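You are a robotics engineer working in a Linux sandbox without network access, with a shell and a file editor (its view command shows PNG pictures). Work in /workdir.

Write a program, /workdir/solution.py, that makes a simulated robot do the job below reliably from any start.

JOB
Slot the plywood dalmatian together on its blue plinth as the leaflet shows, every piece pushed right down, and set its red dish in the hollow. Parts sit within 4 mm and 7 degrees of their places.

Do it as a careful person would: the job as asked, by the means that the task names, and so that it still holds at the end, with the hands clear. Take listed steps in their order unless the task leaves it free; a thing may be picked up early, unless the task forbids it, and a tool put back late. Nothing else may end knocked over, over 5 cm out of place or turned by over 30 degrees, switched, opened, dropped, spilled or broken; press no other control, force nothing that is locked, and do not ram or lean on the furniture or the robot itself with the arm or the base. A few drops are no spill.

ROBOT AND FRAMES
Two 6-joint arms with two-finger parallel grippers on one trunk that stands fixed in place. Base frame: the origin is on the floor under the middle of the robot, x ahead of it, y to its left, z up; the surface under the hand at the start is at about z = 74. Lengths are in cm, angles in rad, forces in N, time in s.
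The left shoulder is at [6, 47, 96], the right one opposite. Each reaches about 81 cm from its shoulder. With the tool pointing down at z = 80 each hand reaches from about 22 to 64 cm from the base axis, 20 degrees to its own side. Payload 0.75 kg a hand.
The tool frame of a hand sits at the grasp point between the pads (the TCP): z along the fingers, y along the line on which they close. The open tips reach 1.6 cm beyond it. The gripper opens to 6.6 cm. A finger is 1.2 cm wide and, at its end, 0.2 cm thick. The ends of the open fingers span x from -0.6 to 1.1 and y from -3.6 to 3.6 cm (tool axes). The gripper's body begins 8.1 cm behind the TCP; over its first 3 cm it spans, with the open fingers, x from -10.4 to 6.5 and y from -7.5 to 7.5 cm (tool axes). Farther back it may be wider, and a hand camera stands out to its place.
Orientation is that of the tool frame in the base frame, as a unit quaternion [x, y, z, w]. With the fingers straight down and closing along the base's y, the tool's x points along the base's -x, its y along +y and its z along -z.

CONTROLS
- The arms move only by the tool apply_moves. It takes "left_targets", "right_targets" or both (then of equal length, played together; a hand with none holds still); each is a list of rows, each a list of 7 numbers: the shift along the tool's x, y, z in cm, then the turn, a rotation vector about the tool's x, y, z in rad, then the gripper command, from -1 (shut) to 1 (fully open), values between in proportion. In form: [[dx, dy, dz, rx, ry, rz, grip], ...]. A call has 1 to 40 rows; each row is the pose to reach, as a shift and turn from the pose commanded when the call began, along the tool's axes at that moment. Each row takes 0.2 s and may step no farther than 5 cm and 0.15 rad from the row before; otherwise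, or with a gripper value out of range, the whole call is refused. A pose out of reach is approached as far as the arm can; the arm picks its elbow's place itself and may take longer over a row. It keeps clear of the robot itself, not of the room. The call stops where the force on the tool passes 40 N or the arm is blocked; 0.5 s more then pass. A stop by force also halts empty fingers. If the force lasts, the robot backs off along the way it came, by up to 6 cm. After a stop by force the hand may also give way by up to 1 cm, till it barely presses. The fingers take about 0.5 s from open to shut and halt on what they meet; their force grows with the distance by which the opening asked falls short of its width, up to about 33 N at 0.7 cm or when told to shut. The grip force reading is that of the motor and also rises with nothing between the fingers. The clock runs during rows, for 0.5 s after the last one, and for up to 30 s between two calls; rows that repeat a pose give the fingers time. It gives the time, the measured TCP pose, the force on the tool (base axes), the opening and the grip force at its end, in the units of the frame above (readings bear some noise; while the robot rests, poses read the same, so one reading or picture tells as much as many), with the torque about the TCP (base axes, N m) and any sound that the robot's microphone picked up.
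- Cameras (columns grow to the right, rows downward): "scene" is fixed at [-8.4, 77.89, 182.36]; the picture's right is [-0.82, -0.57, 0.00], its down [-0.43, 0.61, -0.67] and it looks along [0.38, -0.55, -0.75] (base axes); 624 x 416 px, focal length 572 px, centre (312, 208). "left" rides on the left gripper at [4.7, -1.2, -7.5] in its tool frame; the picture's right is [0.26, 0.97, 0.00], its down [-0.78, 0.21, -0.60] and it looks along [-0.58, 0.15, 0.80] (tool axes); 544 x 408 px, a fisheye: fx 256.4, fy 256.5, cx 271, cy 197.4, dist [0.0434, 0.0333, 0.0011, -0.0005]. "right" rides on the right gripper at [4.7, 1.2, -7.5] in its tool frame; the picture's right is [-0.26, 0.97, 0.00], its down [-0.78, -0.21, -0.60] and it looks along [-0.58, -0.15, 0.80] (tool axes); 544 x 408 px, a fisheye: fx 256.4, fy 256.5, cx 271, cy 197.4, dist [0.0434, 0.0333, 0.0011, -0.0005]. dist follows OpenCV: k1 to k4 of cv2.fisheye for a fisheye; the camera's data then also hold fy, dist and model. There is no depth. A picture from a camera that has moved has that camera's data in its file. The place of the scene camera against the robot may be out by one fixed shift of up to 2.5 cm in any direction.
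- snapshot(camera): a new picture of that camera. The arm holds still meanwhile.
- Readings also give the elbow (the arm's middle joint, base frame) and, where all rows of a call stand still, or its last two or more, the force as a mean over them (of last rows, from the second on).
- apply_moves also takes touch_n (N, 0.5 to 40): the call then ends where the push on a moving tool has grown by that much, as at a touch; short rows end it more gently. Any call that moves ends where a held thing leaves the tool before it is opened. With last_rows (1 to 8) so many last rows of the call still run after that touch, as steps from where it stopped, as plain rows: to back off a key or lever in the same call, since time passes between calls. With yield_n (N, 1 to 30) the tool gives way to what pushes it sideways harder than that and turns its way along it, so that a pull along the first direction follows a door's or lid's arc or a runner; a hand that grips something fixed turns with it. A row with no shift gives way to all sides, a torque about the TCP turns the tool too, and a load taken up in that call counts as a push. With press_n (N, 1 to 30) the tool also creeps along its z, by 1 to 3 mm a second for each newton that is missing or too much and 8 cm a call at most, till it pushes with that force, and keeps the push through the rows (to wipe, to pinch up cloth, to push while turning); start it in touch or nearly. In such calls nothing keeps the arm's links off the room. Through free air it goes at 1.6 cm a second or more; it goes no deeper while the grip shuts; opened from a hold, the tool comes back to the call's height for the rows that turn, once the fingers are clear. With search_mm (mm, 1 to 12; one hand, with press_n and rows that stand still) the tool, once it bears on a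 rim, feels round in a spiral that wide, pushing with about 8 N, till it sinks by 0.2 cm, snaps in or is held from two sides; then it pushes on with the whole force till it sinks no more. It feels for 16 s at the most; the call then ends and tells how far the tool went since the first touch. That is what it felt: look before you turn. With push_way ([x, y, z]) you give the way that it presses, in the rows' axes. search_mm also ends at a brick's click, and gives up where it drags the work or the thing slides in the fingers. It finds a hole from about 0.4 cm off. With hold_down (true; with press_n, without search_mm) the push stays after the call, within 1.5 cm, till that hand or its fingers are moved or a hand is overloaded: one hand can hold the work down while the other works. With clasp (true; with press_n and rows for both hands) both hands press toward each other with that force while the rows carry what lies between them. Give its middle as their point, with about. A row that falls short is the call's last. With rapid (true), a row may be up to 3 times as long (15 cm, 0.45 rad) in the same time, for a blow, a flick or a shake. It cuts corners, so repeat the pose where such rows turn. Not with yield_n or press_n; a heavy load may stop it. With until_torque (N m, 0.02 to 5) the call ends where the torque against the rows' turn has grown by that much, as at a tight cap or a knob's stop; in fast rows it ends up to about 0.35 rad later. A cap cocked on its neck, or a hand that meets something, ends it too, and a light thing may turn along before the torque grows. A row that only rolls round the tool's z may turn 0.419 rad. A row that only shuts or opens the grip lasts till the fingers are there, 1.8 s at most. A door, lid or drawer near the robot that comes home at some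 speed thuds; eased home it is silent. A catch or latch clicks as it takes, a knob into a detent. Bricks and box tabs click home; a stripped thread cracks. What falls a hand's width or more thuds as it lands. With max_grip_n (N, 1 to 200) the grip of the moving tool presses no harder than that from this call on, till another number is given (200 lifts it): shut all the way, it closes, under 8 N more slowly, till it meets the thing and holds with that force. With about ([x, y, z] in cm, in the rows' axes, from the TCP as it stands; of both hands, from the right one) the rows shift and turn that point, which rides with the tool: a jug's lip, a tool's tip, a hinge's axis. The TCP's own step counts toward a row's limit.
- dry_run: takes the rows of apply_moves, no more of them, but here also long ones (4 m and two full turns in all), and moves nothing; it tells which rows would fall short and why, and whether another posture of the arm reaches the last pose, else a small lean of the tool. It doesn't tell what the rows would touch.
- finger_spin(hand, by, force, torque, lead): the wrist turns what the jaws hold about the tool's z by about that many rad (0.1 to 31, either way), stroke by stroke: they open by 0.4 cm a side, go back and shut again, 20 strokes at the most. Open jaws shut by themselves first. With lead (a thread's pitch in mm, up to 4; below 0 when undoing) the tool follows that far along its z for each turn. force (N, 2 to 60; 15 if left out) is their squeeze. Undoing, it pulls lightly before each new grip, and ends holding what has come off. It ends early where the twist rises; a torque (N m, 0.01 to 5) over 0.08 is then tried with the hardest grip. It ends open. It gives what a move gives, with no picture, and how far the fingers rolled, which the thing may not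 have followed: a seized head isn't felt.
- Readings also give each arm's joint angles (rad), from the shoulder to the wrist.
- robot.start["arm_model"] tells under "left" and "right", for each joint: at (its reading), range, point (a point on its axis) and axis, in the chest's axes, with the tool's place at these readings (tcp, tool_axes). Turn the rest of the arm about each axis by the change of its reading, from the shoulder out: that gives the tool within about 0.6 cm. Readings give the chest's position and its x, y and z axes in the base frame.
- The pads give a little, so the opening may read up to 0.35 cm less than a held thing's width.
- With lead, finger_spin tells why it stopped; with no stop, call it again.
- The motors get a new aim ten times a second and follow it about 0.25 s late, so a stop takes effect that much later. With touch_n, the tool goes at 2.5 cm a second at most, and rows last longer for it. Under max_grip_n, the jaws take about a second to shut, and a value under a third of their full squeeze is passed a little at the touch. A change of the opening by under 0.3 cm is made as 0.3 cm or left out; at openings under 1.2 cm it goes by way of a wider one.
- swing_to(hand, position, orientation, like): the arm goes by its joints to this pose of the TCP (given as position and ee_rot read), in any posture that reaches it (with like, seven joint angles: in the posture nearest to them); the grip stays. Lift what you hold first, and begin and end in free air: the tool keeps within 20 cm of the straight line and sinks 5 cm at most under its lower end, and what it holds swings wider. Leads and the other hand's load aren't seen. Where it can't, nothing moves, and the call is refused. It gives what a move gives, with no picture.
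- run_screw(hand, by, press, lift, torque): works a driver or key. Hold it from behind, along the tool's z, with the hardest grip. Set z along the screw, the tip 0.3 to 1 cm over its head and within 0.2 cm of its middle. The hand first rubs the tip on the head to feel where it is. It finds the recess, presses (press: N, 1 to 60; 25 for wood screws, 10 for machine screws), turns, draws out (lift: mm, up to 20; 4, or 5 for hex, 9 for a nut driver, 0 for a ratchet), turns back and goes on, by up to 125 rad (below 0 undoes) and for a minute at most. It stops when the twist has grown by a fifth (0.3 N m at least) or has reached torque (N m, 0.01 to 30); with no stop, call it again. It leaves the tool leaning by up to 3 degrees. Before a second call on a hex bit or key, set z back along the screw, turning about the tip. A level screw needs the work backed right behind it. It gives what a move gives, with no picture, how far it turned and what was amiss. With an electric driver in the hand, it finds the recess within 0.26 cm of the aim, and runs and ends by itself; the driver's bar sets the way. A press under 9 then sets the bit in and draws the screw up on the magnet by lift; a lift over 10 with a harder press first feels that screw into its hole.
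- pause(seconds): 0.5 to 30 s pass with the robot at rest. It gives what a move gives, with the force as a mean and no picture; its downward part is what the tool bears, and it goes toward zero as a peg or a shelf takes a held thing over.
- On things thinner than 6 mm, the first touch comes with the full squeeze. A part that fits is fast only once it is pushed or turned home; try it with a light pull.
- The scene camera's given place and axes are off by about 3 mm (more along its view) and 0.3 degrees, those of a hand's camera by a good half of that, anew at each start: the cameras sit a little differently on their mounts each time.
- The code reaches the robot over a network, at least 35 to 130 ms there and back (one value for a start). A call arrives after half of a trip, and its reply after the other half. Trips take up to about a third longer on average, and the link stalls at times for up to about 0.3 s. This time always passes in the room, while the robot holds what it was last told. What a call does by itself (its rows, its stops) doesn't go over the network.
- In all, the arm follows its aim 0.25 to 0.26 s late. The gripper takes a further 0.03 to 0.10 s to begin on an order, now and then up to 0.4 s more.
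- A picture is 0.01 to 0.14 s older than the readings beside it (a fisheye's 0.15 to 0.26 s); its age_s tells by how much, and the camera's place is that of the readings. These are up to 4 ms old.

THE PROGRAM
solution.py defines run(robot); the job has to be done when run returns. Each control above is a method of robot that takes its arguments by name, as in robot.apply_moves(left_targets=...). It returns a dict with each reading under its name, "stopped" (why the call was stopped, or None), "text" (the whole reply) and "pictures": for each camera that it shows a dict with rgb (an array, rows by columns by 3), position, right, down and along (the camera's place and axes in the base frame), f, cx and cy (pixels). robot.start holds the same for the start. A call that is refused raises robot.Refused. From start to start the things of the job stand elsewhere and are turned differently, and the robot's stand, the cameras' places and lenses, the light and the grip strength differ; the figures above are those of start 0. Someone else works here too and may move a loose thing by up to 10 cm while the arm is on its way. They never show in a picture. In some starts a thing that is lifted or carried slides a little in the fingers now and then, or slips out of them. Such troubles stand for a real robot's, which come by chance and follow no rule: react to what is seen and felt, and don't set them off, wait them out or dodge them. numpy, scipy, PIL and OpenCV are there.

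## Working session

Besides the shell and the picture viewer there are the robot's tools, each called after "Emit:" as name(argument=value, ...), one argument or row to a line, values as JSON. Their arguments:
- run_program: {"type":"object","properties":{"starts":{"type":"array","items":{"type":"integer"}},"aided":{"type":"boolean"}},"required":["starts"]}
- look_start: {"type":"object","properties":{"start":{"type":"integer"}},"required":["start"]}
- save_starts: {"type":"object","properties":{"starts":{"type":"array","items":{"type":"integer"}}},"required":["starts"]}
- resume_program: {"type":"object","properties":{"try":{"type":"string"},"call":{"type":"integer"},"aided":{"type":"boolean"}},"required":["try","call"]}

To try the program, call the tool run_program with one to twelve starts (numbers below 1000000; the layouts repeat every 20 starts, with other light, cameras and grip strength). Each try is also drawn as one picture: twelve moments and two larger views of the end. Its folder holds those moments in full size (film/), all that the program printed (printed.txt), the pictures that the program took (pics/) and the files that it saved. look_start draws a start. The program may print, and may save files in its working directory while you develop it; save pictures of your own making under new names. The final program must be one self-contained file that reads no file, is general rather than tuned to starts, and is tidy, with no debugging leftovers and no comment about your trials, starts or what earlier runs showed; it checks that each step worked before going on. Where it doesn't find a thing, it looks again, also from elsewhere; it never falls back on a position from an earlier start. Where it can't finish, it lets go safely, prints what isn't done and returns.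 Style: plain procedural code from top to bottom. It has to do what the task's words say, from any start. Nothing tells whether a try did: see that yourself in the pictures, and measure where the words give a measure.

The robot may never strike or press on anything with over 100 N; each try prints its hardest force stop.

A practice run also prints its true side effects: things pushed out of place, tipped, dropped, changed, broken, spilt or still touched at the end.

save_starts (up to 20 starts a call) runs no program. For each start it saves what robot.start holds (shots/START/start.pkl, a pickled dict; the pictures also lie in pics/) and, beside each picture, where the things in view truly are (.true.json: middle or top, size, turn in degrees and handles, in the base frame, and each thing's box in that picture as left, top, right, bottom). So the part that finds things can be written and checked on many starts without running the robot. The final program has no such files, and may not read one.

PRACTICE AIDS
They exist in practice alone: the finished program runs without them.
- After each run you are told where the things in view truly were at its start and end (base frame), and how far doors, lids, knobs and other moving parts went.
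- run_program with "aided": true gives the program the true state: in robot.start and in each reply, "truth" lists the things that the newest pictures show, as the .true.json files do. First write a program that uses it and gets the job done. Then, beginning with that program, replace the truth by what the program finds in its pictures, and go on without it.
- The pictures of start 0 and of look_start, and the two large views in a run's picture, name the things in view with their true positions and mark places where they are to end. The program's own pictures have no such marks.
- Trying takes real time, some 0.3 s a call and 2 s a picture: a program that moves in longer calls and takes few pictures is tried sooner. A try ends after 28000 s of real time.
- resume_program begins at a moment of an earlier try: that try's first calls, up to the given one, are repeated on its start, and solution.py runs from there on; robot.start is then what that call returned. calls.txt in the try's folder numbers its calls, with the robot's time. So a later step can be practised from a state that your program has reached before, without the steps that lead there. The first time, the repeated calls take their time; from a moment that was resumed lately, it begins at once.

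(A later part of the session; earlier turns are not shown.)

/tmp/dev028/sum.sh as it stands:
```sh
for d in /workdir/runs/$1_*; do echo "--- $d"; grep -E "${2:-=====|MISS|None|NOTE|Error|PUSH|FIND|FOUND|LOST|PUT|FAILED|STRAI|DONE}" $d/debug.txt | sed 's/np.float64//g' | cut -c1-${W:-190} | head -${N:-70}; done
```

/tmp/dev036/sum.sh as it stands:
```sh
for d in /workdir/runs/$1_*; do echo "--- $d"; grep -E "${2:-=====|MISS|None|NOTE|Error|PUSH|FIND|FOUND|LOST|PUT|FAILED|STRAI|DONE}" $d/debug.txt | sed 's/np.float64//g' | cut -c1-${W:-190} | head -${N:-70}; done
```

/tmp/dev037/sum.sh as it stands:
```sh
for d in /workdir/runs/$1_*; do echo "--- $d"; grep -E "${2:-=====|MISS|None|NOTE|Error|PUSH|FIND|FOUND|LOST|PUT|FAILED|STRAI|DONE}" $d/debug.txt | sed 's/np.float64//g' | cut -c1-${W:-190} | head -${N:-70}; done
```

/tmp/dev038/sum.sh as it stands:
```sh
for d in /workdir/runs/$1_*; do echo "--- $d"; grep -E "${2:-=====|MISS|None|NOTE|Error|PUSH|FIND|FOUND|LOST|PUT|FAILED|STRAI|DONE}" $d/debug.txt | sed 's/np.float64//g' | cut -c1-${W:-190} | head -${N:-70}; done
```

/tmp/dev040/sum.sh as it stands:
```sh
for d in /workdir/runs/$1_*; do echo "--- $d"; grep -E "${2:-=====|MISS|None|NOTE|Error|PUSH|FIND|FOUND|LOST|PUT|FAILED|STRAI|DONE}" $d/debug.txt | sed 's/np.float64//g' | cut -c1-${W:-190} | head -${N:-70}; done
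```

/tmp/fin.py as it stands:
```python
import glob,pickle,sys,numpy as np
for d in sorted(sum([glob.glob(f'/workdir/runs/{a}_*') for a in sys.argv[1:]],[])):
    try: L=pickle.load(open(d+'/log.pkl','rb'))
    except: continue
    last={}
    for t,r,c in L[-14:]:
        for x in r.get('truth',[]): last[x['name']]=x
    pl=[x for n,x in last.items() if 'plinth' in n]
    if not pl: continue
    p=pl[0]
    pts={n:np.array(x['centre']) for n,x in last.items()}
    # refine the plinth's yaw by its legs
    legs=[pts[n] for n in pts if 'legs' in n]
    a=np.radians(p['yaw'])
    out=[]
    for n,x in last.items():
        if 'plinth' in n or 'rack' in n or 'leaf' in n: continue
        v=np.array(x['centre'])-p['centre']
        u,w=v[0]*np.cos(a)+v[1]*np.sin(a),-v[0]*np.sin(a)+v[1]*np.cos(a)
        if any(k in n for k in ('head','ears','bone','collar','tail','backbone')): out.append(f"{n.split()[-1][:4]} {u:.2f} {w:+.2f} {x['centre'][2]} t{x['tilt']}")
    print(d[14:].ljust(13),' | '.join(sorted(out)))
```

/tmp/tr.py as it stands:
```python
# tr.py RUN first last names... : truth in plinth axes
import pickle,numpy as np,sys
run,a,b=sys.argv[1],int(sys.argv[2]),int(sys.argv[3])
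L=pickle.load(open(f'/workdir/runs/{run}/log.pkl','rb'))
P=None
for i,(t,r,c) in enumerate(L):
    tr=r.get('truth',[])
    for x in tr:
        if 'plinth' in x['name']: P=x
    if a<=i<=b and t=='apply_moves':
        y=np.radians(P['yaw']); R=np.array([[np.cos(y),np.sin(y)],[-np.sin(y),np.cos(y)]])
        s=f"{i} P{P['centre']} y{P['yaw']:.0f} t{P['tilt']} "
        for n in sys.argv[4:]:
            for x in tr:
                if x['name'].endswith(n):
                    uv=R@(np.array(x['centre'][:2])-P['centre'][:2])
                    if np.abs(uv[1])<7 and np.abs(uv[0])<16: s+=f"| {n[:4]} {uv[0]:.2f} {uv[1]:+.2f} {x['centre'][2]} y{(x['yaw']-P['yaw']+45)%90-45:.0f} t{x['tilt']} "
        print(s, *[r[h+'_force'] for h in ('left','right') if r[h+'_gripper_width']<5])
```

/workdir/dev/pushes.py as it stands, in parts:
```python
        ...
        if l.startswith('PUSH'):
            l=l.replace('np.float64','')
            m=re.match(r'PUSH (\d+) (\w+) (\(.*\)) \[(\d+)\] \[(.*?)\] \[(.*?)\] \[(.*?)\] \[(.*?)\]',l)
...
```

```bash
cd /workdir; python3 /tmp/fin.py 042; N=25 W=170 sh dev/sum.sh 042 "FACE|MISS|NOT HOME|BESIDE|CANNOT|AMISS|ADRIFT|TIGHT|FELT|STRAIGHTEN|PUT BACK|LOST|FAILED|FIND|dog None|NOTE|NO GRASP|DONE|Error" | cut -c1-150
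```

```text
042_start118  back -0.41 -0.06 86.0 t0 | bone -12.88 -0.05 93.5 t0 | coll -8.76 -0.09 89.1 t0 | ears -9.17 -0.14 94.2 t0 | head -10.67 -0.09 92.5 t0 | tail 9.45 +0.01 89.1 t0
042_start145  back -0.36 -0.02 86.0 t0 | bone -9.72 -0.04 78.2 t88 | coll -8.75 -0.15 89.2 t2 | ears 23.14 +41.49 77.3 t0 | head -10.58 -0.13 92.5 t0 | tail 9.54 -0.08 89.1 t0
042_start150  back -0.41 -0.00 86.0 t0 | bone -12.90 -0.08 93.5 t0 | coll -8.76 +0.02 89.1 t1 | ears -9.19 -0.08 94.2 t0 | head -10.65 -0.13 92.5 t0 | tail 9.46 -0.09 89.1 t0
042_start151  back -0.30 +0.01 85.9 t0 | bone -12.70 +0.02 93.5 t1 | coll -8.60 +0.05 89.1 t2 | ears -8.90 +0.06 94.2 t1 | head -10.40 -0.02 92.5 t1 | tail 9.70 -0.07 88.9 t0
042_start152  back -0.40 -0.02 86.0 t0 | bone -12.92 +0.02 93.5 t0 | coll -8.71 +0.04 89.1 t1 | ears -9.11 +0.02 94.2 t0 | head -10.62 +0.04 92.5 t0 | tail 9.51 -0.00 89.1 t0
042_start153  back -0.40 +0.11 86.0 t0 | bone -12.90 +0.13 93.5 t0 | coll -8.80 +0.05 89.1 t1 | ears -9.10 +0.06 94.2 t0 | head -10.60 +0.09 92.5 t0 | tail 9.50 +0.03 89.1 t0
042_start154  back -0.32 +0.01 86.0 t0 | bone -12.90 +0.23 93.5 t0 | coll -8.76 +0.21 89.1 t1 | ears -9.17 +0.25 94.2 t0 | head -10.65 +0.26 92.5 t0 | tail 9.55 -0.07 89.1 t3
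042_start155  back -0.39 +0.07 86.0 t0 | bone -12.94 -0.26 93.5 t0 | coll -8.75 -0.08 89.1 t1 | ears -9.18 -0.21 94.2 t0 | head -10.69 -0.15 92.5 t0 | tail 9.45 +0.06 89.1 t1
042_start156  back -0.41 +0.04 86.0 t0 | bone -12.90 +0.00 93.5 t0 | coll -8.79 -0.04 89.1 t1 | ears -9.11 -0.04 94.2 t0 | head -10.66 +0.07 92.5 t0 | tail 9.49 +0.22 89.1 t0
042_start157  back -0.41 +0.00 86.0 t0 | bone -12.95 -0.14 93.5 t0 | coll -8.85 -0.04 89.1 t1 | ears -9.14 -0.12 94.2 t0 | head -10.70 -0.09 92.5 t0 | tail 9.41 -0.13 89.1 t0
042_start158  back -0.41 -0.03 86.0 t0 | bone -12.97 +0.15 93.5 t0 | coll -8.81 +0.13 89.1 t1 | ears -9.20 +0.20 94.2 t0 | head -10.73 +0.17 92.5 t0 | tail 9.52 -0.16 89.1 t0
042_start159  back -0.40 +0.01 85.9 t0 | bone -13.20 -0.17 93.3 t0 | coll -8.90 -0.04 89.0 t2 | ears -9.40 -0.14 94.1 t0 | head -10.80 -0.11 92.3 t0 | tail 9.40 +0.04 89.1 t1
--- /workdir/runs/042_start118
MISS 1.02
FACE backbone #201 [220/238] [-0.09  0.17  0.13 -0.17  0.02  0.87] [ 0.11 -0.3   0.07 -0.09 -0.07  2.72] 0.30
FACE large rib c #313 [115/122] [-0.04  0.21 -0.23 -0.18 -0.14  1.95] [-0.03 -0.29  0.01  0.02 -0.07 -0.39] 0.30
STRAIGHTEN small rib b [-0.06  0.07  0.03 -0.07 -6.25  0.11] 0.89 False [-1.64  4.29  0.  ]
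STRAIGHTEN small rib b [ 0.01  0.01  0.03  0.02 -5.55  0.02] 0.79 False [-1.64  4.29  0.  ]
FACE collar #439 [87/90] [ 0.12  0.09 -0.67  0.37 -0.15 -0.87] [-0.06 -0.24 -0.04  0.1  -0.04 -0.53] 0.26
STRAIGHTEN head [ 0.19  0.09  0.12 -0.26 -0.86  0.13] 0.61 False [1.51 5.41 0.  ]
  AMISS bone #585 0.28 71.14
DONE [] 1259.10
--- /workdir/runs/042_start145
FACE bone #451 [50/62] [ 0.17  0.94 -0.05 -0.18  0.02 -1.38] [ 0.   -0.73  0.01  0.01 -0.02  0.04] 0.73
FACE bone #462 [46/58] [ 0.5   0.97 -0.2  -0.16  0.11 -0.3 ] [ 0.01 -0.72 -0.01  0.03 -0.02  0.08] 0.72
FACE bone #473 [40/61] [ 0.69  1.19 -0.46 -0.16  0.03 -0.35] [ 0.01 -0.72 -0.01  0.    0.01  0.12] 0.72
FACE bone #484 [34/56] [ 1.02  1.17 -0.58 -0.15  0.11 -0.95] [ 0.02 -0.38 -0.01 -0.02  0.02  0.14] 0.37
NOTE 499 None ['heard: thud']
  AMISS bone #502 0.10 108.20
  AMISS bone #504 0.04 67.14
  AMISS dish #508 0.32 50.00
  AMISS bone #514 0.04 64.78
  AMISS dish #518 0.29 52.00
  AMISS bone #526 0.07 44.99
  AMISS bone #528 0.03 66.77
NO GRASP 0.00
  AMISS bone #537 0.08 41.10
  AMISS bone #539 0.05 73.53
NO GRASP 0.00
  AMISS bone #548 0.07 45.65
  AMISS bone #550 0.08 65.41
NO GRASP 0.00
  AMISS bone #560 0.08 45.28
  AMISS bone #562 0.09 70.13
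NO GRASP 0.00
  AMISS bone #571 0.15 43.21
  AMISS bone #573 0.08 61.59
NO GRASP 0.00
--- /workdir/runs/042_start150
MISS 1.18
  AMISS head #483 0.73 [ 0.23  0.    0.03  0.84  0.42 -2.41]
STRAIGHTEN head [ 0.23  0.    0.03  0.84  0.42 -2.41] 0.84 False [1.36 5.4  0.  ]
DONE [] 1112.50
--- /workdir/runs/042_start151
FIND plinth [ 37.59   8.36 211.05]
FIND plinth [ 35.71  14.94 182.2 ]
FACE small rib b #358 [62/82] [ 0.32  0.32 -0.61  0.26  0.03 -0.4 ] [-0.1  -0.18  0.02  0.13 -0.04 -1.21] 0.21
  ADRIFT? #507 [(16, (0.0)), (146, (0.0)), (110, (0.0))] [array([ 0.02, -0.07, -0.14]), array([-0.02,  0.05, -0.14])]
  AMISS head #507 0.88 [-0.04  0.49 -0.09 -4.66  0.62 12.11]
NOT HOME 0.77
MISS 0.77
  ADRIFT? #509 [(76, (0.0)), (75, (0.0)), (35, (0.0))] [array([ 0.06, -0.01,  0.07]), array([ 0.06, -0.03,  0.07])]
DONE [] 1219.00
--- /workdir/runs/042_start152
FIND plinth [ 45.08   3.36 226.21]
FIND plinth [ 39.53  -3.22 260.59]
NOTE 158 stopped in row 2 (right hand): it sank and bears again, or is held from two sides; the commanded pose is now the measured one ['stopped in ro
FELT 0.55 [-0.08  0.06  0.18]
NOT HOME 0.51
MISS 0.51
NOTE 170 stopped in row 2 (right hand): it sank and bears again, or is held from two sides; the commanded pose is now the measured one ['stopped in ro
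FELT 0.43 [-0.09  0.08 -0.11]
MISS 3.44
MISS 1.75
DONE [] 1516.30
--- /workdir/runs/042_start153
DONE [] 1140.10
--- /workdir/runs/042_start154
NOTE 89 stopped in row 2 (right hand): it sank and bears again, or is held from two sides; the commanded pose is now the measured one ['stopped in row
FELT 0.64 [-0.41 -0.28 -0.08]
FACE large rib a #192 [120/123] [-0.16  0.09  0.15 -0.02 -0.08  0.5 ] [-0.15 -0.17  0.01  0.23  0.03 -1.45] 0.22
FACE small rib b #323 [71/73] [ 0.13 -0.1  -0.17 -0.06 -0.13 -4.45] [-0.08 -0.4   0.01 -0.17 -0.13 -0.55] 0.39
MISS 1.73
MISS 1.25
MISS 1.29
STRAIGHTEN head [ 0.13  0.03  0.1   1.34  0.29 -0.51] 0.67 False [1.21 5.39 0.  ]
  AMISS dish #505 0.66 [ 0.13  0.14  0.    5.53 -3.39  0.02]
FACE ears #560 [89/94] [ 0.07  0.23 -0.12  0.08  0.01  0.44] [-0.2  -0.89  0.01 -0.2  -0.25 -1.48] 0.86
DONE [] 1222.30
--- /workdir/runs/042_start155
DONE [] 1148.80
--- /workdir/runs/042_start156
NOT HOME 0.43
MISS 0.43
MISS 2.01
MISS 2.03
MISS 1.85
MISS 2.02
MISS 1.95
FACE backbone #279 [208/216] [ 0.28  0.05  0.17 -0.23  0.    1.38] [-0.1   0.13 -0.08  0.08  0.21 -4.01] 0.12
MISS 3.84
MISS 1.03
STRAIGHTEN head [ 0.12  0.14 -0.11 -0.35 -0.46 -0.56] 0.65 False [3.04 6.1  0.  ]
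DONE [] 1360.20
--- /workdir/runs/042_start157
FIND plinth [33.96  7.53 91.21]
NOTE 183 stopped in row 2 (right hand): it sank and bears again, or is held from two sides; the commanded pose is now the measured one ['stopped in ro
FELT 0.42 [ 0.13 -0.04 -0.3 ]
FACE hind legs #231 [193/200] [ 0.03  0.23 -0.21 -0.1  -0.14 -0.08] [ 0.08 -0.34 -0.07  0.12 -0.16  0.57] 0.33
MISS 1.93
FACE large rib c #371 [123/125] [ 0.01  0.28 -0.05  0.12  0.19 -0.5 ] [-0.11 -0.22 -0.03  0.25 -0.25 -1.01] 0.25
MISS 2.80
MISS 2.78
FACE collar #487 [91/102] [-0.06 -0.18 -0.47  0.25 -0.05  5.79] [ 0.05 -0.39 -0.03  0.1  -0.    0.44] 0.38
DONE [] 1327.80
--- /workdir/runs/042_start158
FACE backbone #184 [261/272] [-0.04 -0.18  0.03  0.08  0.12 -0.53] [ 0.28 -0.68 -0.14 -0.07 -0.14  5.72] 0.66
FACE small rib a #330 [67/72] [-0.17  0.15  0.16 -0.06 -0.07 -3.65] [ 0.03 -0.29 -0.   -0.05 -0.13  0.29] 0.30
DONE [] 1138.10
--- /workdir/runs/042_start159
MISS 0.94
FACE large rib a #216 [115/121] [-0.53 -0.04  0.09 -0.2   0.01 -4.14] [-0.05 -0.42  0.01  0.01 -0.1  -0.51] 0.41
MISS 2.84
MISS 2.82
FACE large rib c #299 [122/126] [ 0.56  0.09 -0.13  0.27  0.09  0.09] [-0.12 -0.22  0.02  0.15 -0.09 -1.04] 0.26
MISS 2.69
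MISS 2.70
DONE [] 1240.30
```

```bash
cd /workdir; awk '/##### bone/{f=1} f' runs/042_start145/debug.txt | sed 's/np.float64//g' | cut -c1-190 | head -70
```

```text
##### bone 436
===== bone (25, 22.7, array([2.29, 3.44, 0.  ])) 875.80 437
rack #438 [126/136] 0.86 False
at grip [ 0.09  0.08  0.24 -0.44  0.02  0.28]
opening 0.32
  held #442 [11/17] 0 0.67 [ 0.01 -0.01  0.01 -0.02 -0.    0.03]
  held #444 [12/16] 0 0.79 [ 0.01 -0.01  0.02 -0.03  0.01  0.05]
  dog #444 [1450/1534] [[ 0.17 -0.02  0.12]] [[ 0.32 -0.12  3.31]] [0.92]
  held #446 [12/12] 0.04 0.95 [ 0.   -0.73  0.01  0.01 -0.02  0.04]
  dog #446 [1423/1508] [[ 0.18 -0.02  0.11]] [[0.15 0.07 0.89]] [0.98]
FACE bone #451 [50/62] [ 0.17  0.94 -0.05 -0.18  0.02 -1.38] [ 0.   -0.73  0.01  0.01 -0.02  0.04] 0.73
  held #452 [10/11] 0 0.86 [-0.35 -0.34 -0.03  0.04 -0.   -1.34]
  held #455 [13/14] 0 0.92 [ 0.    0.    0.   -0.01  0.01  0.  ]
  dog #455 [1461/1554] [[0.16 0.02 0.07]] [[0.32 0.06 3.58]] [0.95]
  held #457 [11/11] 0.04 0.93 [ 0.01 -0.72 -0.01  0.03 -0.02  0.08]
  dog #457 [1407/1507] [[0.21 0.01 0.1 ]] [[ 0.22 -0.    0.9 ]] [0.97]
FACE bone #462 [46/58] [ 0.5   0.97 -0.2  -0.16  0.11 -0.3 ] [ 0.01 -0.72 -0.01  0.03 -0.02  0.08] 0.72
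  held #463 [10/12] 0 0.89 [-0.3  -0.35 -0.05  0.06 -0.   -0.23]
  held #466 [14/15] 0.12 0.80 [ 0.05  0.01 -0.03  0.02  0.    0.72]
  dog #466 [1423/1527] [[0.19 0.04 0.07]] [[ 0.13 -0.02  3.34]] [0.96]
  held #468 [10/10] 0.04 0.80 [ 0.01 -0.72 -0.01  0.    0.01  0.12]
  dog #468 [1407/1505] [[0.21 0.01 0.09]] [[0.27 0.06 0.88]] [0.95]
FACE bone #473 [40/61] [ 0.69  1.19 -0.46 -0.16  0.03 -0.35] [ 0.01 -0.72 -0.01  0.    0.01  0.12] 0.72
  held #474 [8/13] 0 0.67 [-0.32 -0.39 -0.04  0.02  0.02 -0.24]
  held #477 [11/13] 0 0.83 [ 0.01  0.01 -0.07  0.07 -0.01  0.02]
  dog #477 [1435/1537] [[0.19 0.03 0.06]] [[0.13 0.14 3.45]] [0.95]
  held #479 [10/12] 0.03 0.81 [ 0.02 -0.38 -0.01 -0.02  0.02  0.14]
  dog #479 [1417/1514] [[0.2  0.01 0.08]] [[-0.02  0.03  1.22]] [0.98]
FACE bone #484 [34/56] [ 1.02  1.17 -0.58 -0.15  0.11 -0.95] [ 0.02 -0.38 -0.01 -0.02  0.02  0.14] 0.37
  held #485 [7/14] 0 0.55 [-0.18 -0.19 -0.03 -0.01  0.04 -0.81]
  held #488 [11/14] 0 0.80 [ 0.01  0.01 -0.07  0.08 -0.01  0.02]
  dog #488 [1421/1521] [[0.17 0.03 0.07]] [[ 0.16 -0.03  3.4 ]] [0.94]
  held #490 [6/8] 0.04 0.49 False
  dog #490 [1384/1494] [[0.21 0.   0.09]] [[ 0.24 -0.09  1.45]] [0.95]
settled 1.50 [[ 0.03 -0.09  1.45]] 491
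down 0.95 [[ 0.09 -0.07  1.11]] [0.1, 0.1, 1.2]
  held #492 [0/0] 40.18 0 False
  dog #492 [1411/1508] [[0.22 0.01 0.09]] [[ 0.32 -0.09  1.12]] [0.99]
settled 0.95 [[-0.01  0.14  1.07]] 495
down 0.15 [[-0.17 -0.02  0.12]] [-0.4, 0.4, 1.7]
press [[0.09 0.04 0.27]] [-3.3, -3.7, -0.7]
  held #497 [0/0] 40.18 0 False
  dog #497 [1431/1518] [[0.23 0.03 0.1 ]] [[0.3  0.06 0.28]] [0.97]
relaxed [[0.08 0.05 0.58]] [2.0, 1.7, -1.8]
NOTE 499 None ['heard: thud']
##### head 500
   refit bone 0.10 1 0.16 [-0.03 -0.03 -0.02 -0.07 -1.13  0.21]
   refit bone 0.10 3 0.11 [  0.08   0.54  -0.02   0.2  -14.66  -4.64]
  AMISS bone #502 0.10 108.20
placed #502 [1071/1249] 0.97 [ 0.17  0.04  0.    0.1   0.14 -0.19]
##### bone 502
   refit bone 0.04 1 0.02 [-0.   -0.06  0.02 -0.09 -0.32 -0.1 ]
   refit bone 0.04 3 0.23 [-0.18  0.36  0.17 -1.04 -7.7  -1.58]
  AMISS bone #504 0.04 67.14
placed #504 [1215/1399] 0.04 [ 0.02  0.07 -0.07 -0.75  0.04  0.41]
   refit bone 0.07 1 0.03 [-0.   -0.07 -0.03 -0.05  0.71 -0.03]
   refit bone 0.07 3 0.00 [0. 0. 0. 0. 0. 0.]
placed #506 [1509/1644] 0.07 [-0.03  0.   -0.08  0.11 -0.58  0.38]
   refit dish 0.32 1 0.29 [ 0.02 -0.02 -0.02  0.17  0.12 -0.  ]
   refit dish 0.32 3 0.00 [0. 0. 0. 0. 0. 0.]
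  AMISS dish #508 0.32 50.00
   refit bone 0.05 1 0.05 [0.   0.   0.   0.02 0.03 0.  ]
   refit bone 0.05 3 0.14 [ 0.03 -0.03 -0.04  0.38  6.56  1.48]
placed #508 [1400/1535] 0.05 [ 0.01  0.21 -0.03 -0.32 -0.13 -0.02]
##### dish 508
   refit dish 0.58 1 0.60 [-0.   -0.03 -0.03  0.25 -0.03 -0.  ]
   refit dish 0.58 3 0.60 [-0.03 -0.09  0.06  0.7  -0.07 -0.  ]
placed #510 [1411/1540] 0.58 [ 0.01 -0.04 -0.03  0.46 -0.03  0.  ]
placed #512 [1180/1282] 0.77 [ 0.01 -0.04 -0.01  0.35  0.1   0.  ]
##### bone 512
```

```bash
cd /workdir; cat dev/show.py; H=408 python3 dev/show.py 042_start145 1 444 446 451 452; python3 /tmp/tr.py 042_start145 440 500 bone head | cut -c1-170 | head -40
```

```text
# usage: show.py RUN ZOOM idx...
import sys,os
if os.path.exists('/tmp/x.png'): os.remove('/tmp/x.png')
exec(open('/workdir/dev/off.py').read())
run=sys.argv[1]; L=pickle.load(open(f'/workdir/runs/{run}/log.pkl','rb')); F=pickle.load(open(f'/workdir/runs/{run}/fits.pkl','rb'))
ims=[]; z=float(sys.argv[2])
for a in sys.argv[3:]:
    i=int(a); g={}
    for f in F:
        if f['i']==i and f['pixel'] is not None:
            g[tuple(f['wanted'])]=f; print(i,f['search'],' '.join(f"{f['bodies'][k][0][:7]} {int(f['hits'][k])}/{int(f['count'][k])}" for k in f['wanted']))
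    res={k:np.concatenate([f[k] for f in g.values()]) for k in ('pixel','hit')} if g else {}
    im=overlay({'picture':list(L[i][1]['pictures'].values())[0]},res,z,rot=False,crop=(0,0,544,int(os.environ.get('H',300)))); cv2.putText(im,a,(5,20),0,.7,(255,255,0),2); ims.append(im)
montage(ims,min(len(ims),2 if len(ims)<=4 else 3))
444 False bone 12/16
444 False bone 12/16
444 False bone 10/22
444 False bone 9/18
444 True bone 12/16
444 True bone 12/16
444 False plinth 76/88 hind le 116/120 front l 138/148 rump 60/61 large r 152/159 small r 82/86 large r 135/143 large r 115/122 small r 82/83 backbon 139/148 head 150/163 tail 65/69 collar 95/95 dish 40/44
446 False bone 7/7
446 False bone 12/12
446 False plinth 79/99 hind le 117/124 front l 165/171 rump 58/67 large r 158/162 small r 82/83 large r 130/134 large r 112/120 small r 72/75 backbon 138/148 head 95/97 tail 56/61 collar 107/108 dish 47/51
451 True bone 50/62
452 True bone 10/11
440 P[37.2, -3.7, 75.4] y30 t0 | bone -0.36 -0.02 86.0 y0 t0 | head -10.58 -0.13 92.5 y0 t0  [0.1, 0.5, -0.5] [-1.9, -1.7, 1.2]
441 P[37.2, -3.7, 75.4] y30 t0 | bone -0.36 -0.02 86.0 y0 t0 | head -10.58 -0.13 92.5 y0 t0  [0.7, -0.2, -1.5] [0.6, -0.5, -4.4]
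443 P[37.2, -3.7, 75.4] y30 t0 | bone -0.36 -0.02 86.0 y0 t0 | bone -12.69 -0.18 96.8 y0 t1 | head -10.58 -0.13 92.5 y0 t0  [-0.4, -0.3, -0.2] [0.5, 0.7, 2.0]
445 P[37.2, -3.7, 75.4] y30 t0 | bone -0.36 -0.02 86.0 y0 t0 | bone -12.95 -0.03 95.1 y0 t0 | head -10.58 -0.13 92.5 y0 t0  [0.3, 0.5, 0.6] [-0.8, -0.9, 1.4]
447 P[37.2, -3.7, 75.4] y30 t0 | bone -0.36 -0.02 86.0 y0 t0 | bone -13.27 -0.19 102.1 y0 t0 | head -10.58 -0.13 92.5 y0 t0  [1.7, -0.5, -0.2] [0.5, 0.4, -2.7]
449 P[37.2, -3.7, 75.4] y30 t0 | bone -0.36 -0.02 86.0 y0 t0 | bone -2.38 -5.32 105.4 y-29 t1 | head -10.58 -0.13 92.5 y0 t0  [0.3, -0.1, -0.4] [-2.1, -5.7, -2.6]
450 P[37.2, -3.7, 75.4] y30 t0 | bone -0.36 -0.02 86.0 y0 t0 | bone -2.38 -5.32 105.4 y-29 t1 | head -10.58 -0.13 92.5 y0 t0  [-2.3, -3.6, -1.1]
453 P[37.2, -3.7, 75.4] y30 t0 | bone -0.36 -0.02 86.0 y0 t0 | bone -2.33 -5.24 105.5 y-29 t0 | head -10.58 -0.13 92.5 y0 t0  [-1.3, -2.6, -1.2]
454 P[37.2, -3.7, 75.4] y30 t0 | bone -0.36 -0.02 86.0 y0 t0 | bone -12.79 -0.35 97.4 y0 t1 | head -10.58 -0.13 92.5 y0 t0  [0.4, 0.9, 2.4]
456 P[37.2, -3.7, 75.4] y30 t0 | bone -0.36 -0.02 86.0 y0 t0 | bone -12.93 -0.39 95.5 y1 t1 | head -10.58 -0.13 92.5 y0 t0  [-0.2, 0.2, 1.0]
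458 P[37.2, -3.7, 75.4] y30 t0 | bone -0.36 -0.02 86.0 y0 t0 | bone -13.03 -0.56 102.4 y0 t1 | head -10.58 -0.13 92.5 y0 t0  [0.4, 0.6, -3.7]
460 P[37.2, -3.7, 75.4] y30 t0 | bone -0.36 -0.02 86.0 y0 t0 | bone -2.57 -5.45 105.9 y-30 t1 | head -10.58 -0.13 92.5 y0 t0  [-1.1, -3.6, -1.7]
461 P[37.2, -3.7, 75.4] y30 t0 | bone -0.36 -0.02 86.0 y0 t0 | bone -2.52 -5.36 105.9 y-30 t1 | head -10.58 -0.13 92.5 y0 t0  [-1.6, -2.7, -1.1]
464 P[37.2, -3.7, 75.4] y30 t0 | bone -0.36 -0.02 86.0 y0 t0 | bone -2.52 -5.36 105.9 y-30 t1 | head -10.58 -0.13 92.5 y0 t0  [-1.0, -1.4, -1.4]
465 P[37.2, -3.7, 75.4] y30 t0 | bone -0.36 -0.02 86.0 y0 t0 | bone -13.08 -0.65 97.5 y0 t1 | head -10.58 -0.13 92.5 y0 t0  [-0.8, 0.9, 2.8]
467 P[37.2, -3.7, 75.4] y30 t0 | bone -0.36 -0.02 86.0 y0 t0 | bone -12.85 -0.66 95.8 y0 t1 | head -10.58 -0.13 92.5 y0 t0  [0.0, 0.2, 2.3]
469 P[37.2, -3.7, 75.4] y30 t0 | bone -0.36 -0.02 86.0 y0 t0 | bone -12.85 -0.66 102.7 y0 t1 | head -10.58 -0.13 92.5 y0 t0  [-0.4, 0.6, -1.9]
471 P[37.2, -3.7, 75.4] y30 t0 | bone -0.36 -0.02 86.0 y0 t0 | bone -2.81 -5.07 106.0 y-29 t2 | head -10.58 -0.13 92.5 y0 t0  [-3.4, -5.5, -3.5]
472 P[37.2, -3.7, 75.4] y30 t0 | bone -0.36 -0.02 86.0 y0 t0 | bone -2.76 -4.99 106.1 y-29 t2 | head -10.58 -0.13 92.5 y0 t0  [-1.2, -4.2, -1.8]
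475 P[37.2, -3.7, 75.4] y30 t0 | bone -0.36 -0.02 86.0 y0 t0 | bone -2.71 -4.90 106.1 y-29 t2 | head -10.58 -0.13 92.5 y0 t0  [-1.5, -2.6, -1.6]
476 P[37.2, -3.7, 75.4] y30 t0 | bone -0.36 -0.02 86.0 y0 t0 | bone -13.09 -0.87 98.0 y1 t2 | head -10.58 -0.13 92.5 y0 t0  [-0.1, 1.1, 2.2]
478 P[37.2, -3.7, 75.4] y30 t0 | bone -0.36 -0.02 86.0 y0 t0 | bone -13.14 -0.96 96.1 y1 t2 | head -10.58 -0.13 92.5 y0 t0  [-0.6, -0.5, 2.2]
480 P[37.2, -3.7, 75.4] y30 t0 | bone -0.36 -0.02 86.0 y0 t0 | bone -13.19 -1.05 102.9 y1 t2 | head -10.58 -0.13 92.5 y0 t0  [0.6, 0.4, -3.4]
482 P[37.2, -3.7, 75.4] y30 t0 | bone -0.36 -0.02 86.0 y0 t0 | bone -3.00 -5.20 106.3 y-29 t2 | head -10.58 -0.13 92.5 y0 t0  [-2.4, -5.5, -3.2]
483 P[37.2, -3.7, 75.4] y30 t0 | bone -0.36 -0.02 86.0 y0 t0 | bone -2.95 -5.11 106.3 y-29 t2 | head -10.58 -0.13 92.5 y0 t0  [-3.2, -4.7, -2.9]
486 P[37.2, -3.7, 75.4] y30 t0 | bone -0.36 -0.02 86.0 y0 t0 | bone -2.95 -5.11 106.4 y-29 t2 | head -10.58 -0.13 92.5 y0 t0  [-1.5, -2.6, -1.4]
487 P[37.2, -3.7, 75.4] y30 t0 | bone -0.36 -0.02 86.0 y0 t0 | bone -13.07 -1.23 98.2 y0 t3 | head -10.58 -0.13 92.5 y0 t0  [0.2, 0.6, 1.9]
489 P[37.2, -3.7, 75.4] y30 t0 | bone -0.36 -0.02 86.0 y0 t0 | bone -13.07 -1.23 96.2 y0 t3 | head -10.58 -0.13 92.5 y0 t0  [-0.1, -1.1, 0.9]
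491 P[37.2, -3.7, 75.4] y30 t0 | bone -0.36 -0.02 86.0 y0 t0 | bone -12.93 -1.20 95.9 y0 t3 | head -10.58 -0.13 92.5 y0 t0  [0.1, 0.1, 1.2]
493 P[37.2, -3.7, 75.4] y30 t0 | bone -0.36 -0.02 86.0 y0 t0 | bone -12.93 -1.20 95.7 y0 t3 | head -10.58 -0.13 92.5 y0 t0  [0.3, 0.8, 3.0]
494 P[37.2, -3.7, 75.4] y30 t0 | bone -0.36 -0.02 86.0 y0 t0 | bone -13.05 -1.01 95.8 y1 t3 | head -10.58 -0.13 92.5 y0 t0  [-0.6, 0.1, 2.9]
495 P[37.2, -3.7, 75.4] y30 t0 | bone -0.36 -0.02 86.0 y0 t0 | bone -13.24 -1.13 94.8 y1 t2 | head -10.58 -0.13 92.5 y0 t0  [-0.4, 0.4, 1.7]
496 P[37.2, -3.7, 75.4] y30 t0 | bone -0.36 -0.02 86.0 y0 t0 | bone -12.97 -1.06 95.0 y1 t2 | head -10.58 -0.13 92.5 y0 t0  [-3.3, -3.7, -0.7]
498 P[37.2, -3.7, 75.4] y30 t0 | bone -0.36 -0.02 86.0 y0 t0 | bone -12.97 -1.06 95.3 y1 t2 | head -10.58 -0.13 92.5 y0 t0  [2.0, 1.7, -1.8]
499 P[37.2, -3.7, 75.4] y30 t0 | bone -0.36 -0.02 86.0 y0 t0 | bone -9.72 -0.04 78.2 y-23 t88 | head -10.58 -0.13 92.5 y0 t0  [0.1, 1.1, -2.1]
500 P[37.2, -3.7, 75.4] y30 t0 | bone -0.36 -0.02 86.0 y0 t0 | bone -9.72 -0.04 78.2 y-23 t88 | head -10.58 -0.13 92.5 y0 t0  [0.4, 1.1, -3.3]
```

View /tmp/x.png

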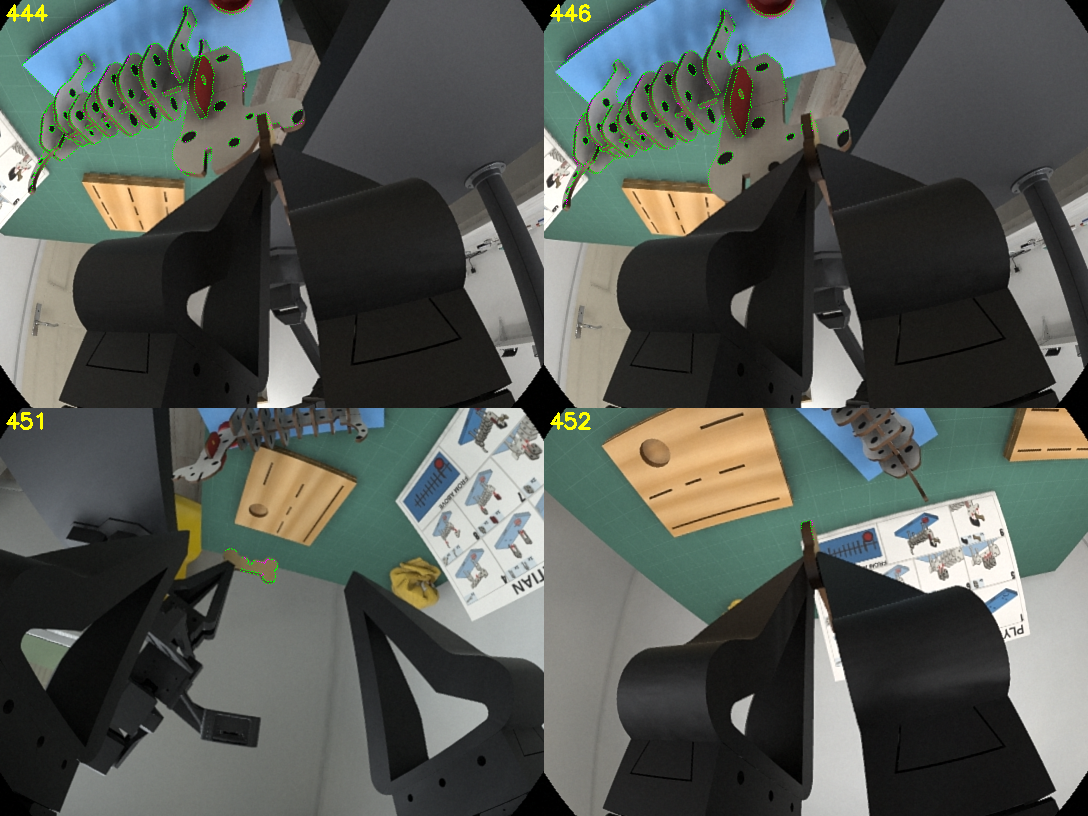

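```bash
cd /workdir; cat > /tmp/hb.py <<'EOF'
import glob,re,sys
piece=sys.argv[1]
for d in sorted(sum([glob.glob(f'/workdir/runs/{a}_*') for a in sys.argv[2:]],[])):
    cur=None; out=[]
    for l in open(d+'/debug.txt'):
        if l.startswith('#####'): cur=' '.join(l.split()[1:-1])
        if cur==piece and l.startswith('  held'):
            m=re.match(r'  held #(\d+) \[(\d+)/(\d+)\] (\S+) (\S+) (.*)',l)
            v=m[6].strip('[]').split()
            s=f"{m[2]}/{m[3]}"+('' if float(m[4])==0 else f"h{m[4]}")
            if m[6]=='False': s+='X'
            elif abs(float(v[1]))>0.12 or abs(float(v[0]))>0.12 or abs(float(v[5]))>2: s+=f"({float(v[0]):.1f},{float(v[1]):.1f},{float(v[5]):.0f})"
            out.append(s)
        if cur==piece and l.startswith('FACE'): out.append('FACE')
        if cur==piece and l.startswith('MISS'): out.append('MISS')
    print(d[14:],' '.join(out)[:260])
EOF
python3 /tmp/hb.py bone 037 038 039 042
```

```text
037_start107 23/27 19/20 11/11 8/8 0/3h40.16X
037_start118 19/35h0.16X 5/21h0.10X 13/21h0.04 14/21 14/21 15/22h0.10(0.1,-0.1,0) 3/20X 11/22(0.1,-0.1,0) 13/22(0.1,-0.1,0) MISS 11/22(0.1,-0.1,0) 13/21(0.1,-0.1,0) 14/22(0.1,-0.1,0) 4/18X 12/23h0.04(0.1,-0.1,-0) 14/22(0.1,-0.1,-0) 14/22(0.1,-0.1,0)
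037_start120 16/24 19/20 21/23 20/23h0.02 21/22h0.02
037_start125 19/24 10/15 5/10h0.02X 4/8h0.02X 0/7h40.16X
037_start131 20/27 20/21 24/26h0.02 25/27 21/25
037_start132 18/25 11/11 20/21 24/24 24/25
037_start133 15/22 17/18 19/20 19/19 18/19
037_start134 18/23 12/13 10/10 9/10h0.02 7/7 12/12 16/17 6/6 8/8 0/9h40.16X 14/15h0.04 16/16(0.2,-0.1,2) 11/11(0.2,-0.1,2) 12/12(0.2,-0.1,2) 6/6(0.2,-0.1,2)
037_start135 15/22 15/16 17/18 16/16 13/14
037_start136 
037_start137 19/22h0.04(0.1,-0.2,3) 16/18(0.1,-0.2,3) 20/21(0.1,-0.2,3) 21/22(0.1,-0.2,3) 20/21(0.1,-0.2,3)
037_start139 22/25 15/20 18/22 18/21 15/16 15/19 14/16 15/19 15/18 14/14
038_start118 9/31h0.04X 3/16X 7/17X 12/18 12/19
038_start125 15/19 12/16 3/9h0.03X 0/3h40.18X 0/0h40.18X
038_start133 
038_start136 19/22 15/16 20/20 18/18 14/16
038_start139 19/24 22/24h0.03(-0.0,-0.3,0) 20/21(-0.0,-0.3,0) 19/20(-0.0,-0.3,0) MISS 19/19(-0.0,-0.3,0) 15/15(-0.0,-0.3,0)
038_start140 23/23 17/19 20/23 20/21 20/21h0.02
038_start141 18/23 13/15 17/17 16/16 15/15
038_start142 
038_start144 16/24 17/22h0.02 19/19 16/16 14/14
038_start145 20/21 18/19h0.03(-0.1,-0.1,-1) 11/11h0.04(-0.0,-0.7,-0) 11/11(-0.0,-0.7,-0) 0/0h40.18X
038_start146 17/25 19/22 21/23 23/24 21/22
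038_start147 
039_start133 14/20 FACE 14/17 18/20 19/21 19/20
039_start141 18/23 FACE 21/23h0.03(-0.0,-0.2,-0) FACE 11/12(0.2,-0.4,4) 25/26 27/28 27/28 27/27
039_start142 17/23 FACE 17/18 23/23 22/22 22/22
039_start147 19/20 FACE 13/14h0.02 11/11 4/6h0.04X 0/2h40.18X
042_start118 7/24h0.08X 5/20X 11/25X 11/23X 14/23
042_start145 11/17 12/16 12/12h0.04(0.0,-0.7,0) FACE 10/11(-0.3,-0.3,-1) 13/14 11/11h0.04(0.0,-0.7,0) FACE 10/12(-0.3,-0.3,-0) 14/15h0.12 10/10h0.04(0.0,-0.7,0) FACE 8/13(-0.3,-0.4,-0) 11/13 10/12h0.03(0.0,-0.4,0) FACE 7/14(-0.2,-0.2,-1) 11/14 6/8h0.04X 0/0h40.18X 0/0h40.1
042_start150 19/21 16/18h0.02 12/12h0.02 12/12h0.02 10/10
042_start151 22/29 23/26 24/26 27/29 26/28h0.02 27/28h0.02 MISS 24/26 23/23
042_start152 23/31h0.03 3/8h0.03X 20/23(-0.0,-0.1,-0) 28/30 29/30 28/30
042_start153 13/20 14/18h0.02 19/19 19/19 18/19
042_start154 23/29 15/19 19/19 15/15 6/6
042_start155 18/25h0.03(-0.0,-0.3,-0) 13/15h0.02 15/16 12/12 11/11
042_start156 18/21 18/20 19/20 17/18 17/18
042_start157 14/24 18/22 24/26 24/26 24/26
042_start158 18/28 20/25 26/27 24/25 20/21
042_start159 19/19 15/16 17/17 15/15 11/11
```

```bash
cd /workdir; sed -n 150,357p dev/p1_vision.py
```

```text
    scale = fisheye(lens, t) / r
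    return np.stack([lens['cx'] + lens['f'] * scale * X[..., 0], lens['cy'] + lens['fy'] * scale * X[..., 1]], -1)


def to_rays(lens, pixels):
    """Unit rays in the camera's axes through these pixels."""
    q = (pixels - (lens['cx'], lens['cy'])) / (lens['f'], lens['fy'])
    r = np.maximum(np.linalg.norm(q, axis=-1), 1e-9)
    angles = np.linspace(0, 1.5, 600)
    t = np.interp(r, fisheye(lens, angles), angles)
    return np.concatenate([q * (np.sin(t) / r)[..., None], np.cos(t)[..., None]], -1)


def camera_pose(picture):
    axes = np.array([picture['right'], picture['down'], picture['along']], float).T
    return pose(picture['position'], Rot.from_matrix(axes).as_matrix())


FINGER_HULLS = [
    np.array([(0.85, 0, 1.7), (0.85, 0.2, 1.7), (0.05, 0, 1.7), (0.05, 0.2, 1.7), (2.1, 0.2, -3.5), (2.1, 2.0, -3.5),
              (-2.7, 0.4, -5.5), (-2.7, 2.5, -5.5)]),
    np.array([(x, y, z) for x, z in [(2.6, -5.7), (2.75, -4.7), (2.2, -3.75), (1.2, -3.4), (-2.7, -5.5), (-2.7, -8)]
              for y in (0.2, 2.7)] + [(1.6, 0.2, -8), (1.6, 3.6, -8)])]


def free_pixels(picture, mount, opening):
    """Where the picture shows the room: not its rim, nor the hand's own fingers."""
    v, u = np.indices(picture['rgb'].shape[:2])
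    free = (np.hypot(u - picture['cx'], v - picture['cy']) < 288) & (v > 3) & (v < 376) & (u > 3) & (u < u.max() - 3)
    fingers = np.zeros(free.shape, np.uint8)
    for side in (-1, 1):
        for hull in FINGER_HULLS:
            P = apply(inv(mount), hull * (1, side, 1) + (0, side * opening / 2, 0))
            P = ((P[:, None] + P[None]) / 2).reshape(-1, 3)
            cv2.fillConvexPoly(fingers, cv2.convexHull(to_pixels(picture, P).astype(np.int32)), 1)
    return free & (cv2.dilate(fingers, np.ones((11, 11), np.uint8)) == 0)


# ---------------------------------------------------------------- fitting shapes to a picture

def read_at(image, pixels):
    p = pixels.astype(np.float32)
    return cv2.remap(image, p[..., 0], p[..., 1], cv2.INTER_LINEAR, borderMode=cv2.BORDER_REPLICATE)


def edge_points(shape, T, eye):
    """A body's edge points, in its own axes and in the room, and their directions. Some depend on the eye's place."""
    u, v = (shape['outline'] - apply(inv(T), eye)[:2]).T
    facing = u * np.roll(v, -1) > v * np.roll(u, -1)
    across = [(*corner, w * shape['high'][2]) for corner in shape['outline'][facing != np.roll(facing, 1)]
              for w in (-0.6, -0.2, 0.2, 0.6)]
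    points = np.r_[shape['points'], np.reshape(across, (-1, 3))]
    return points, apply(T, points), np.r_[shape['ways'], np.tile((0, 0, 1), (len(across), 1))] @ T[:3, :3].T


def seen_edges(view, camera, bodies, wanted):
    """The edge points of the wanted bodies that the camera should see, with the step in colour across each."""
    lens, back = view['picture'], inv(camera)
    parts = [edge_points(*bodies[k], camera[:3, 3]) for k in wanted]
    local, world, way = (np.concatenate(column) for column in zip(*parts))
    owner = np.repeat(wanted, [len(part[0]) for part in parts])
    pixel = to_pixels(lens, apply(back, world))
    tangent = (to_pixels(lens, apply(back, world + 0.01 * way)) - pixel) * 100
    at = np.clip(np.round(pixel).astype(int), 0, np.array(view['free'].shape[::-1]) - 1)
    k = np.nonzero(view['free'][at[:, 1], at[:, 0]])[0]
    sight = world[k] - camera[:3, 3]
    k = k[cast(camera[:3, 3], unit(sight), bodies)[0] > np.linalg.norm(sight, axis=1) - 0.06]
    heading = (np.arctan2(tangent[k, 1], tangent[k, 0]) // 0.8).astype(int) + 4
    k = k[np.unique(((at[k, 0] // 2) * 1000 + at[k, 1] // 2) * 10 + heading, return_index=True)[1]]
    normal = unit(tangent[k])[:, ::-1] * (1, -1)
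    across = pixel[k, None] + normal[:, None] * np.array([-1.3, 1.3, -2.8, 2.8])[:, None]
    rays = to_rays(lens, across.reshape(-1, 2)) @ camera[:3, :3].T
    label = cast(camera[:3, 3], rays, bodies)[1].reshape(-1, 4)
    sides = LOG_COLOURS[label[:, :2]]
    step = (sides[:, 1] - sides[:, 0]) * SHARPNESS
    size = np.linalg.norm(step, axis=1)
    scatter = np.square([0.33, 0.085, 0.05]) + (step * (0.25, 0.45, 0.45)) ** 2
    scatter += (np.abs(sides).max(1) * (0, 0.13, 0.13)) ** 2
    worth = np.minimum(size / 0.36, 1) ** 2 * 0.4 ** (label[:, :2] != label[:, 2:]).sum(1)
    edges = {'local': local[k], 'owner': owner[k], 'normal': normal, 'step': step, 'scatter': scatter, 'worth': worth}
    return {key: values[(size > 0.14) & (label > 0).all(1)] for key, values in edges.items()}


def edge_motion(view, camera, bodies, edges, loose):
    """Pixels of the edge points, and how they move as the camera and each loose body are nudged."""
    X = np.zeros((len(edges['owner']), 3))
    J = np.zeros((len(X), 3, 6 + 6 * len(loose)))
    for k in np.unique(edges['owner']):
        m = edges['owner'] == k
        X[m] = apply(inv(camera) @ bodies[k][1], edges['local'][m])
    for column, (frame, members) in enumerate([(view['pivot'], None)] + loose):
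        m = np.ones(len(X), bool) if members is None else np.isin(edges['owner'], members)
        F = frame if members is None else inv(camera) @ frame
        block = np.zeros((m.sum(), 3, 6))
        block[:, :, :3] = F[:3, :3]
        block[:, :, 3:] = np.cross(F[:3, :3].T[None], (X[m] - F[:3, 3])[:, None]).transpose(0, 2, 1)
        J[m, :, 6 * column:6 * column + 6] = -block if members is None else block
    pixel = to_pixels(view['picture'], X)
    D = np.stack([(to_pixels(view['picture'], X + 1e-3 * e) - pixel) * 1e3 for e in np.eye(3)], -1)
    return pixel, D @ J


def muted(step):
    """A step in colour with its brightness capped, as a face in the light may be far brighter than usual."""
    return np.concatenate([0.8 * np.tanh(step[..., :1] / 0.8), step[..., 1:]], -1)


def match_edges(view, pixel, edges, reach):
    """How far along its normal each edge point finds its edge in the picture, and how clear that edge is."""
    s = np.arange(-np.ceil(reach) - 2, np.ceil(reach) + 2.1, 0.5)
    normal = edges['normal']
    line = pixel[:, None] + normal[:, None] * s[:, None]
    side = normal[:, None, ::-1] * (0.8, -0.8)
    profile = (read_at(view['log'], line + side) + read_at(view['log'], line - side)) / 2
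    change = profile[:, 4:] - profile[:, :-4]
    s = s[2:-2]
    glare = (change - edges['step'][:, None])[..., :1] * (0, 0.2, 0.07)
    unlike = ((muted(change) - muted(edges['step'][:, None])) ** 2 / (edges['scatter'][:, None] + glare ** 2)).sum(2)
    size = np.linalg.norm(change, axis=2)
    clear = np.clip(size / 0.12 - 0.4, 0, 1) * np.minimum(3 * np.exp(-unlike / 2), 1)
    clear *= read_at(view['free'].astype(np.float32), line[:, 2:-2]) > 0.5
    peak = (size[:, 1:-1] >= size[:, :-2]) & (size[:, 1:-1] > size[:, 2:])
    score = peak * (clear * np.tanh(size / 0.3) * np.exp(-0.5 * (s / (0.8 * reach)) ** 2))[:, 1:-1]
    k, n = score.argmax(1) + 1, np.arange(len(pixel))
    a, b, c = size[n, k - 1], size[n, k], size[n, k + 1]
    shift = s[k] + 0.25 * np.clip((a - c) / np.minimum(a - 2 * b + c, -1e-6), -1, 1)
    shift += BLOOM * change[n, k, 0] * np.abs(change[n, k, 0])
    return shift, clear[n, k] * (score.max(1) > 0)


def coarse_search(view, pixel, motion, edges, sigma):
    """The nudge within about sigma that lays the edge points best on edges of the picture."""
    rng = np.random.default_rng(0)
    k = rng.permutation(len(pixel))[:350]
    pixel, motion = pixel[k], motion[k]
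    template = (edges['normal'][k, :, None] * unit(edges['step'][k])[:, None]).reshape(-1, 6).astype(np.float32)
    size = np.linalg.norm(edges['step'][k], axis=1)
    mean, root = np.zeros(len(sigma)), np.diag(sigma)
    rows, columns = view['free'].shape
    for _ in range(9):
        wobble = np.sqrt(np.mean(np.sum((motion @ root) ** 2, axis=(1, 2))))
        if wobble < 1.2:
            break
        blur = float(np.clip(wobble / 5, 1.0, 5.0))
        soft = cv2.GaussianBlur(view['log'], (0, 0), blur)
        slope = np.concatenate([np.gradient(soft, axis=1), np.gradient(soft, axis=0)], 2) * (2.5 * blur + 1)
        slope *= view['free'][..., None]
        tries = mean + rng.standard_normal((1200, len(sigma))) @ root.T
        at = np.round(pixel + np.einsum('nij,kj->kni', motion, tries)).astype(int)
        found = slope[np.clip(at[..., 1], 0, rows - 1), np.clip(at[..., 0], 0, columns - 1)]
        score = np.tanh(np.einsum('knc,nc->kn', found, template) / (1.1 * size)).mean(1)
        score -= 0.002 * ((tries / sigma) ** 2).sum(1)
        best = tries[np.argsort(-score)[:30]]
        mean = best[:10].mean(0)
        root = np.linalg.cholesky(0.8 * np.cov(best.T) + 0.15 * root @ root.T)
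    return mean


def fit(view, camera, camera_sigma, bodies, wanted, loose=(), search=True):
    """Moves the camera and the loose groups of bodies until the wanted bodies' edges lie on the picture's.

    bodies: (shape, pose) pairs. loose: (frame, body numbers, sigma) for each group that may be off as one.
    Gives the camera, the bodies, each body's count of edge points and of those found, and the remaining doubt.
    """
    sigma = np.concatenate([camera_sigma] + [group[2] for group in loose]) + 1e-6
    x = np.zeros(len(sigma))

    def placed():
        moved, frames = list(bodies), []
        for n, (frame, members, _) in reversed(list(enumerate(loose))):
            shift = frame @ nudge(x[6 * n + 6:6 * n + 12]) @ inv(frame)
            frames = [(shift @ f if set(m) <= set(members) else f, m) for f, m in frames]
            frames.insert(0, (shift @ frame, members))
            for k in members:
                moved[k] = (moved[k][0], shift @ moved[k][1])
        return camera @ view['pivot'] @ nudge(x[:6]) @ inv(view['pivot']), moved, frames

    result = {'camera': camera, 'bodies': list(bodies), 'doubt': np.diag(sigma ** 2), 'hits': np.zeros(len(bodies)),
              'count': np.zeros(len(bodies))}
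    for stage, reach in enumerate([0] * search + [6, 4, 3, 2.5, 2, 2, 1.5, 1.5]):
        now, moved, frames = placed()
        if stage in (0, 1, 3, 6):
            edges = seen_edges(view, now, moved, wanted)
        if len(edges['owner']) < 12:
            return result
        pixel, motion = edge_motion(view, now, moved, edges, frames)
        if reach == 0:
            x += coarse_search(view, pixel, motion, edges, sigma)
            continue
        shift, clear = match_edges(view, pixel, edges, reach)
        A = np.einsum('ni,nij->nj', edges['normal'], motion)
        step = np.zeros(len(x))
        for _ in range(4):
            weight = clear / (1 + ((shift - A @ step) / (0.25 * reach)) ** 2) ** 2 / EDGE_NOISE ** 2
            H = A.T @ (A * weight[:, None]) + np.diag(sigma ** -2)
            step = np.linalg.solve(H, A.T @ (weight * shift) - x / sigma ** 2)
        x += step
    now, moved, _ = placed()
    hit = (clear > 0.3) & (np.abs(shift - A @ step) < 1.1)
    count = np.bincount(edges['owner'], edges['worth'], len(bodies))
    result.update(pixel=pixel, hit=hit)  # DEBUG
    return dict(result, camera=now, bodies=moved, count=count, doubt=np.linalg.inv(H),
                hits=np.bincount(edges['owner'], hit * edges['worth'], len(bodies)))


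def make_view(picture, mount, opening):
    smooth = cv2.GaussianBlur(picture['rgb'].astype(np.float32), (0, 0), 0.5)
    return {'picture': picture, 'log': tone(smooth), 'free': free_pixels(picture, mount, opening), 'pivot': inv(mount)}
```

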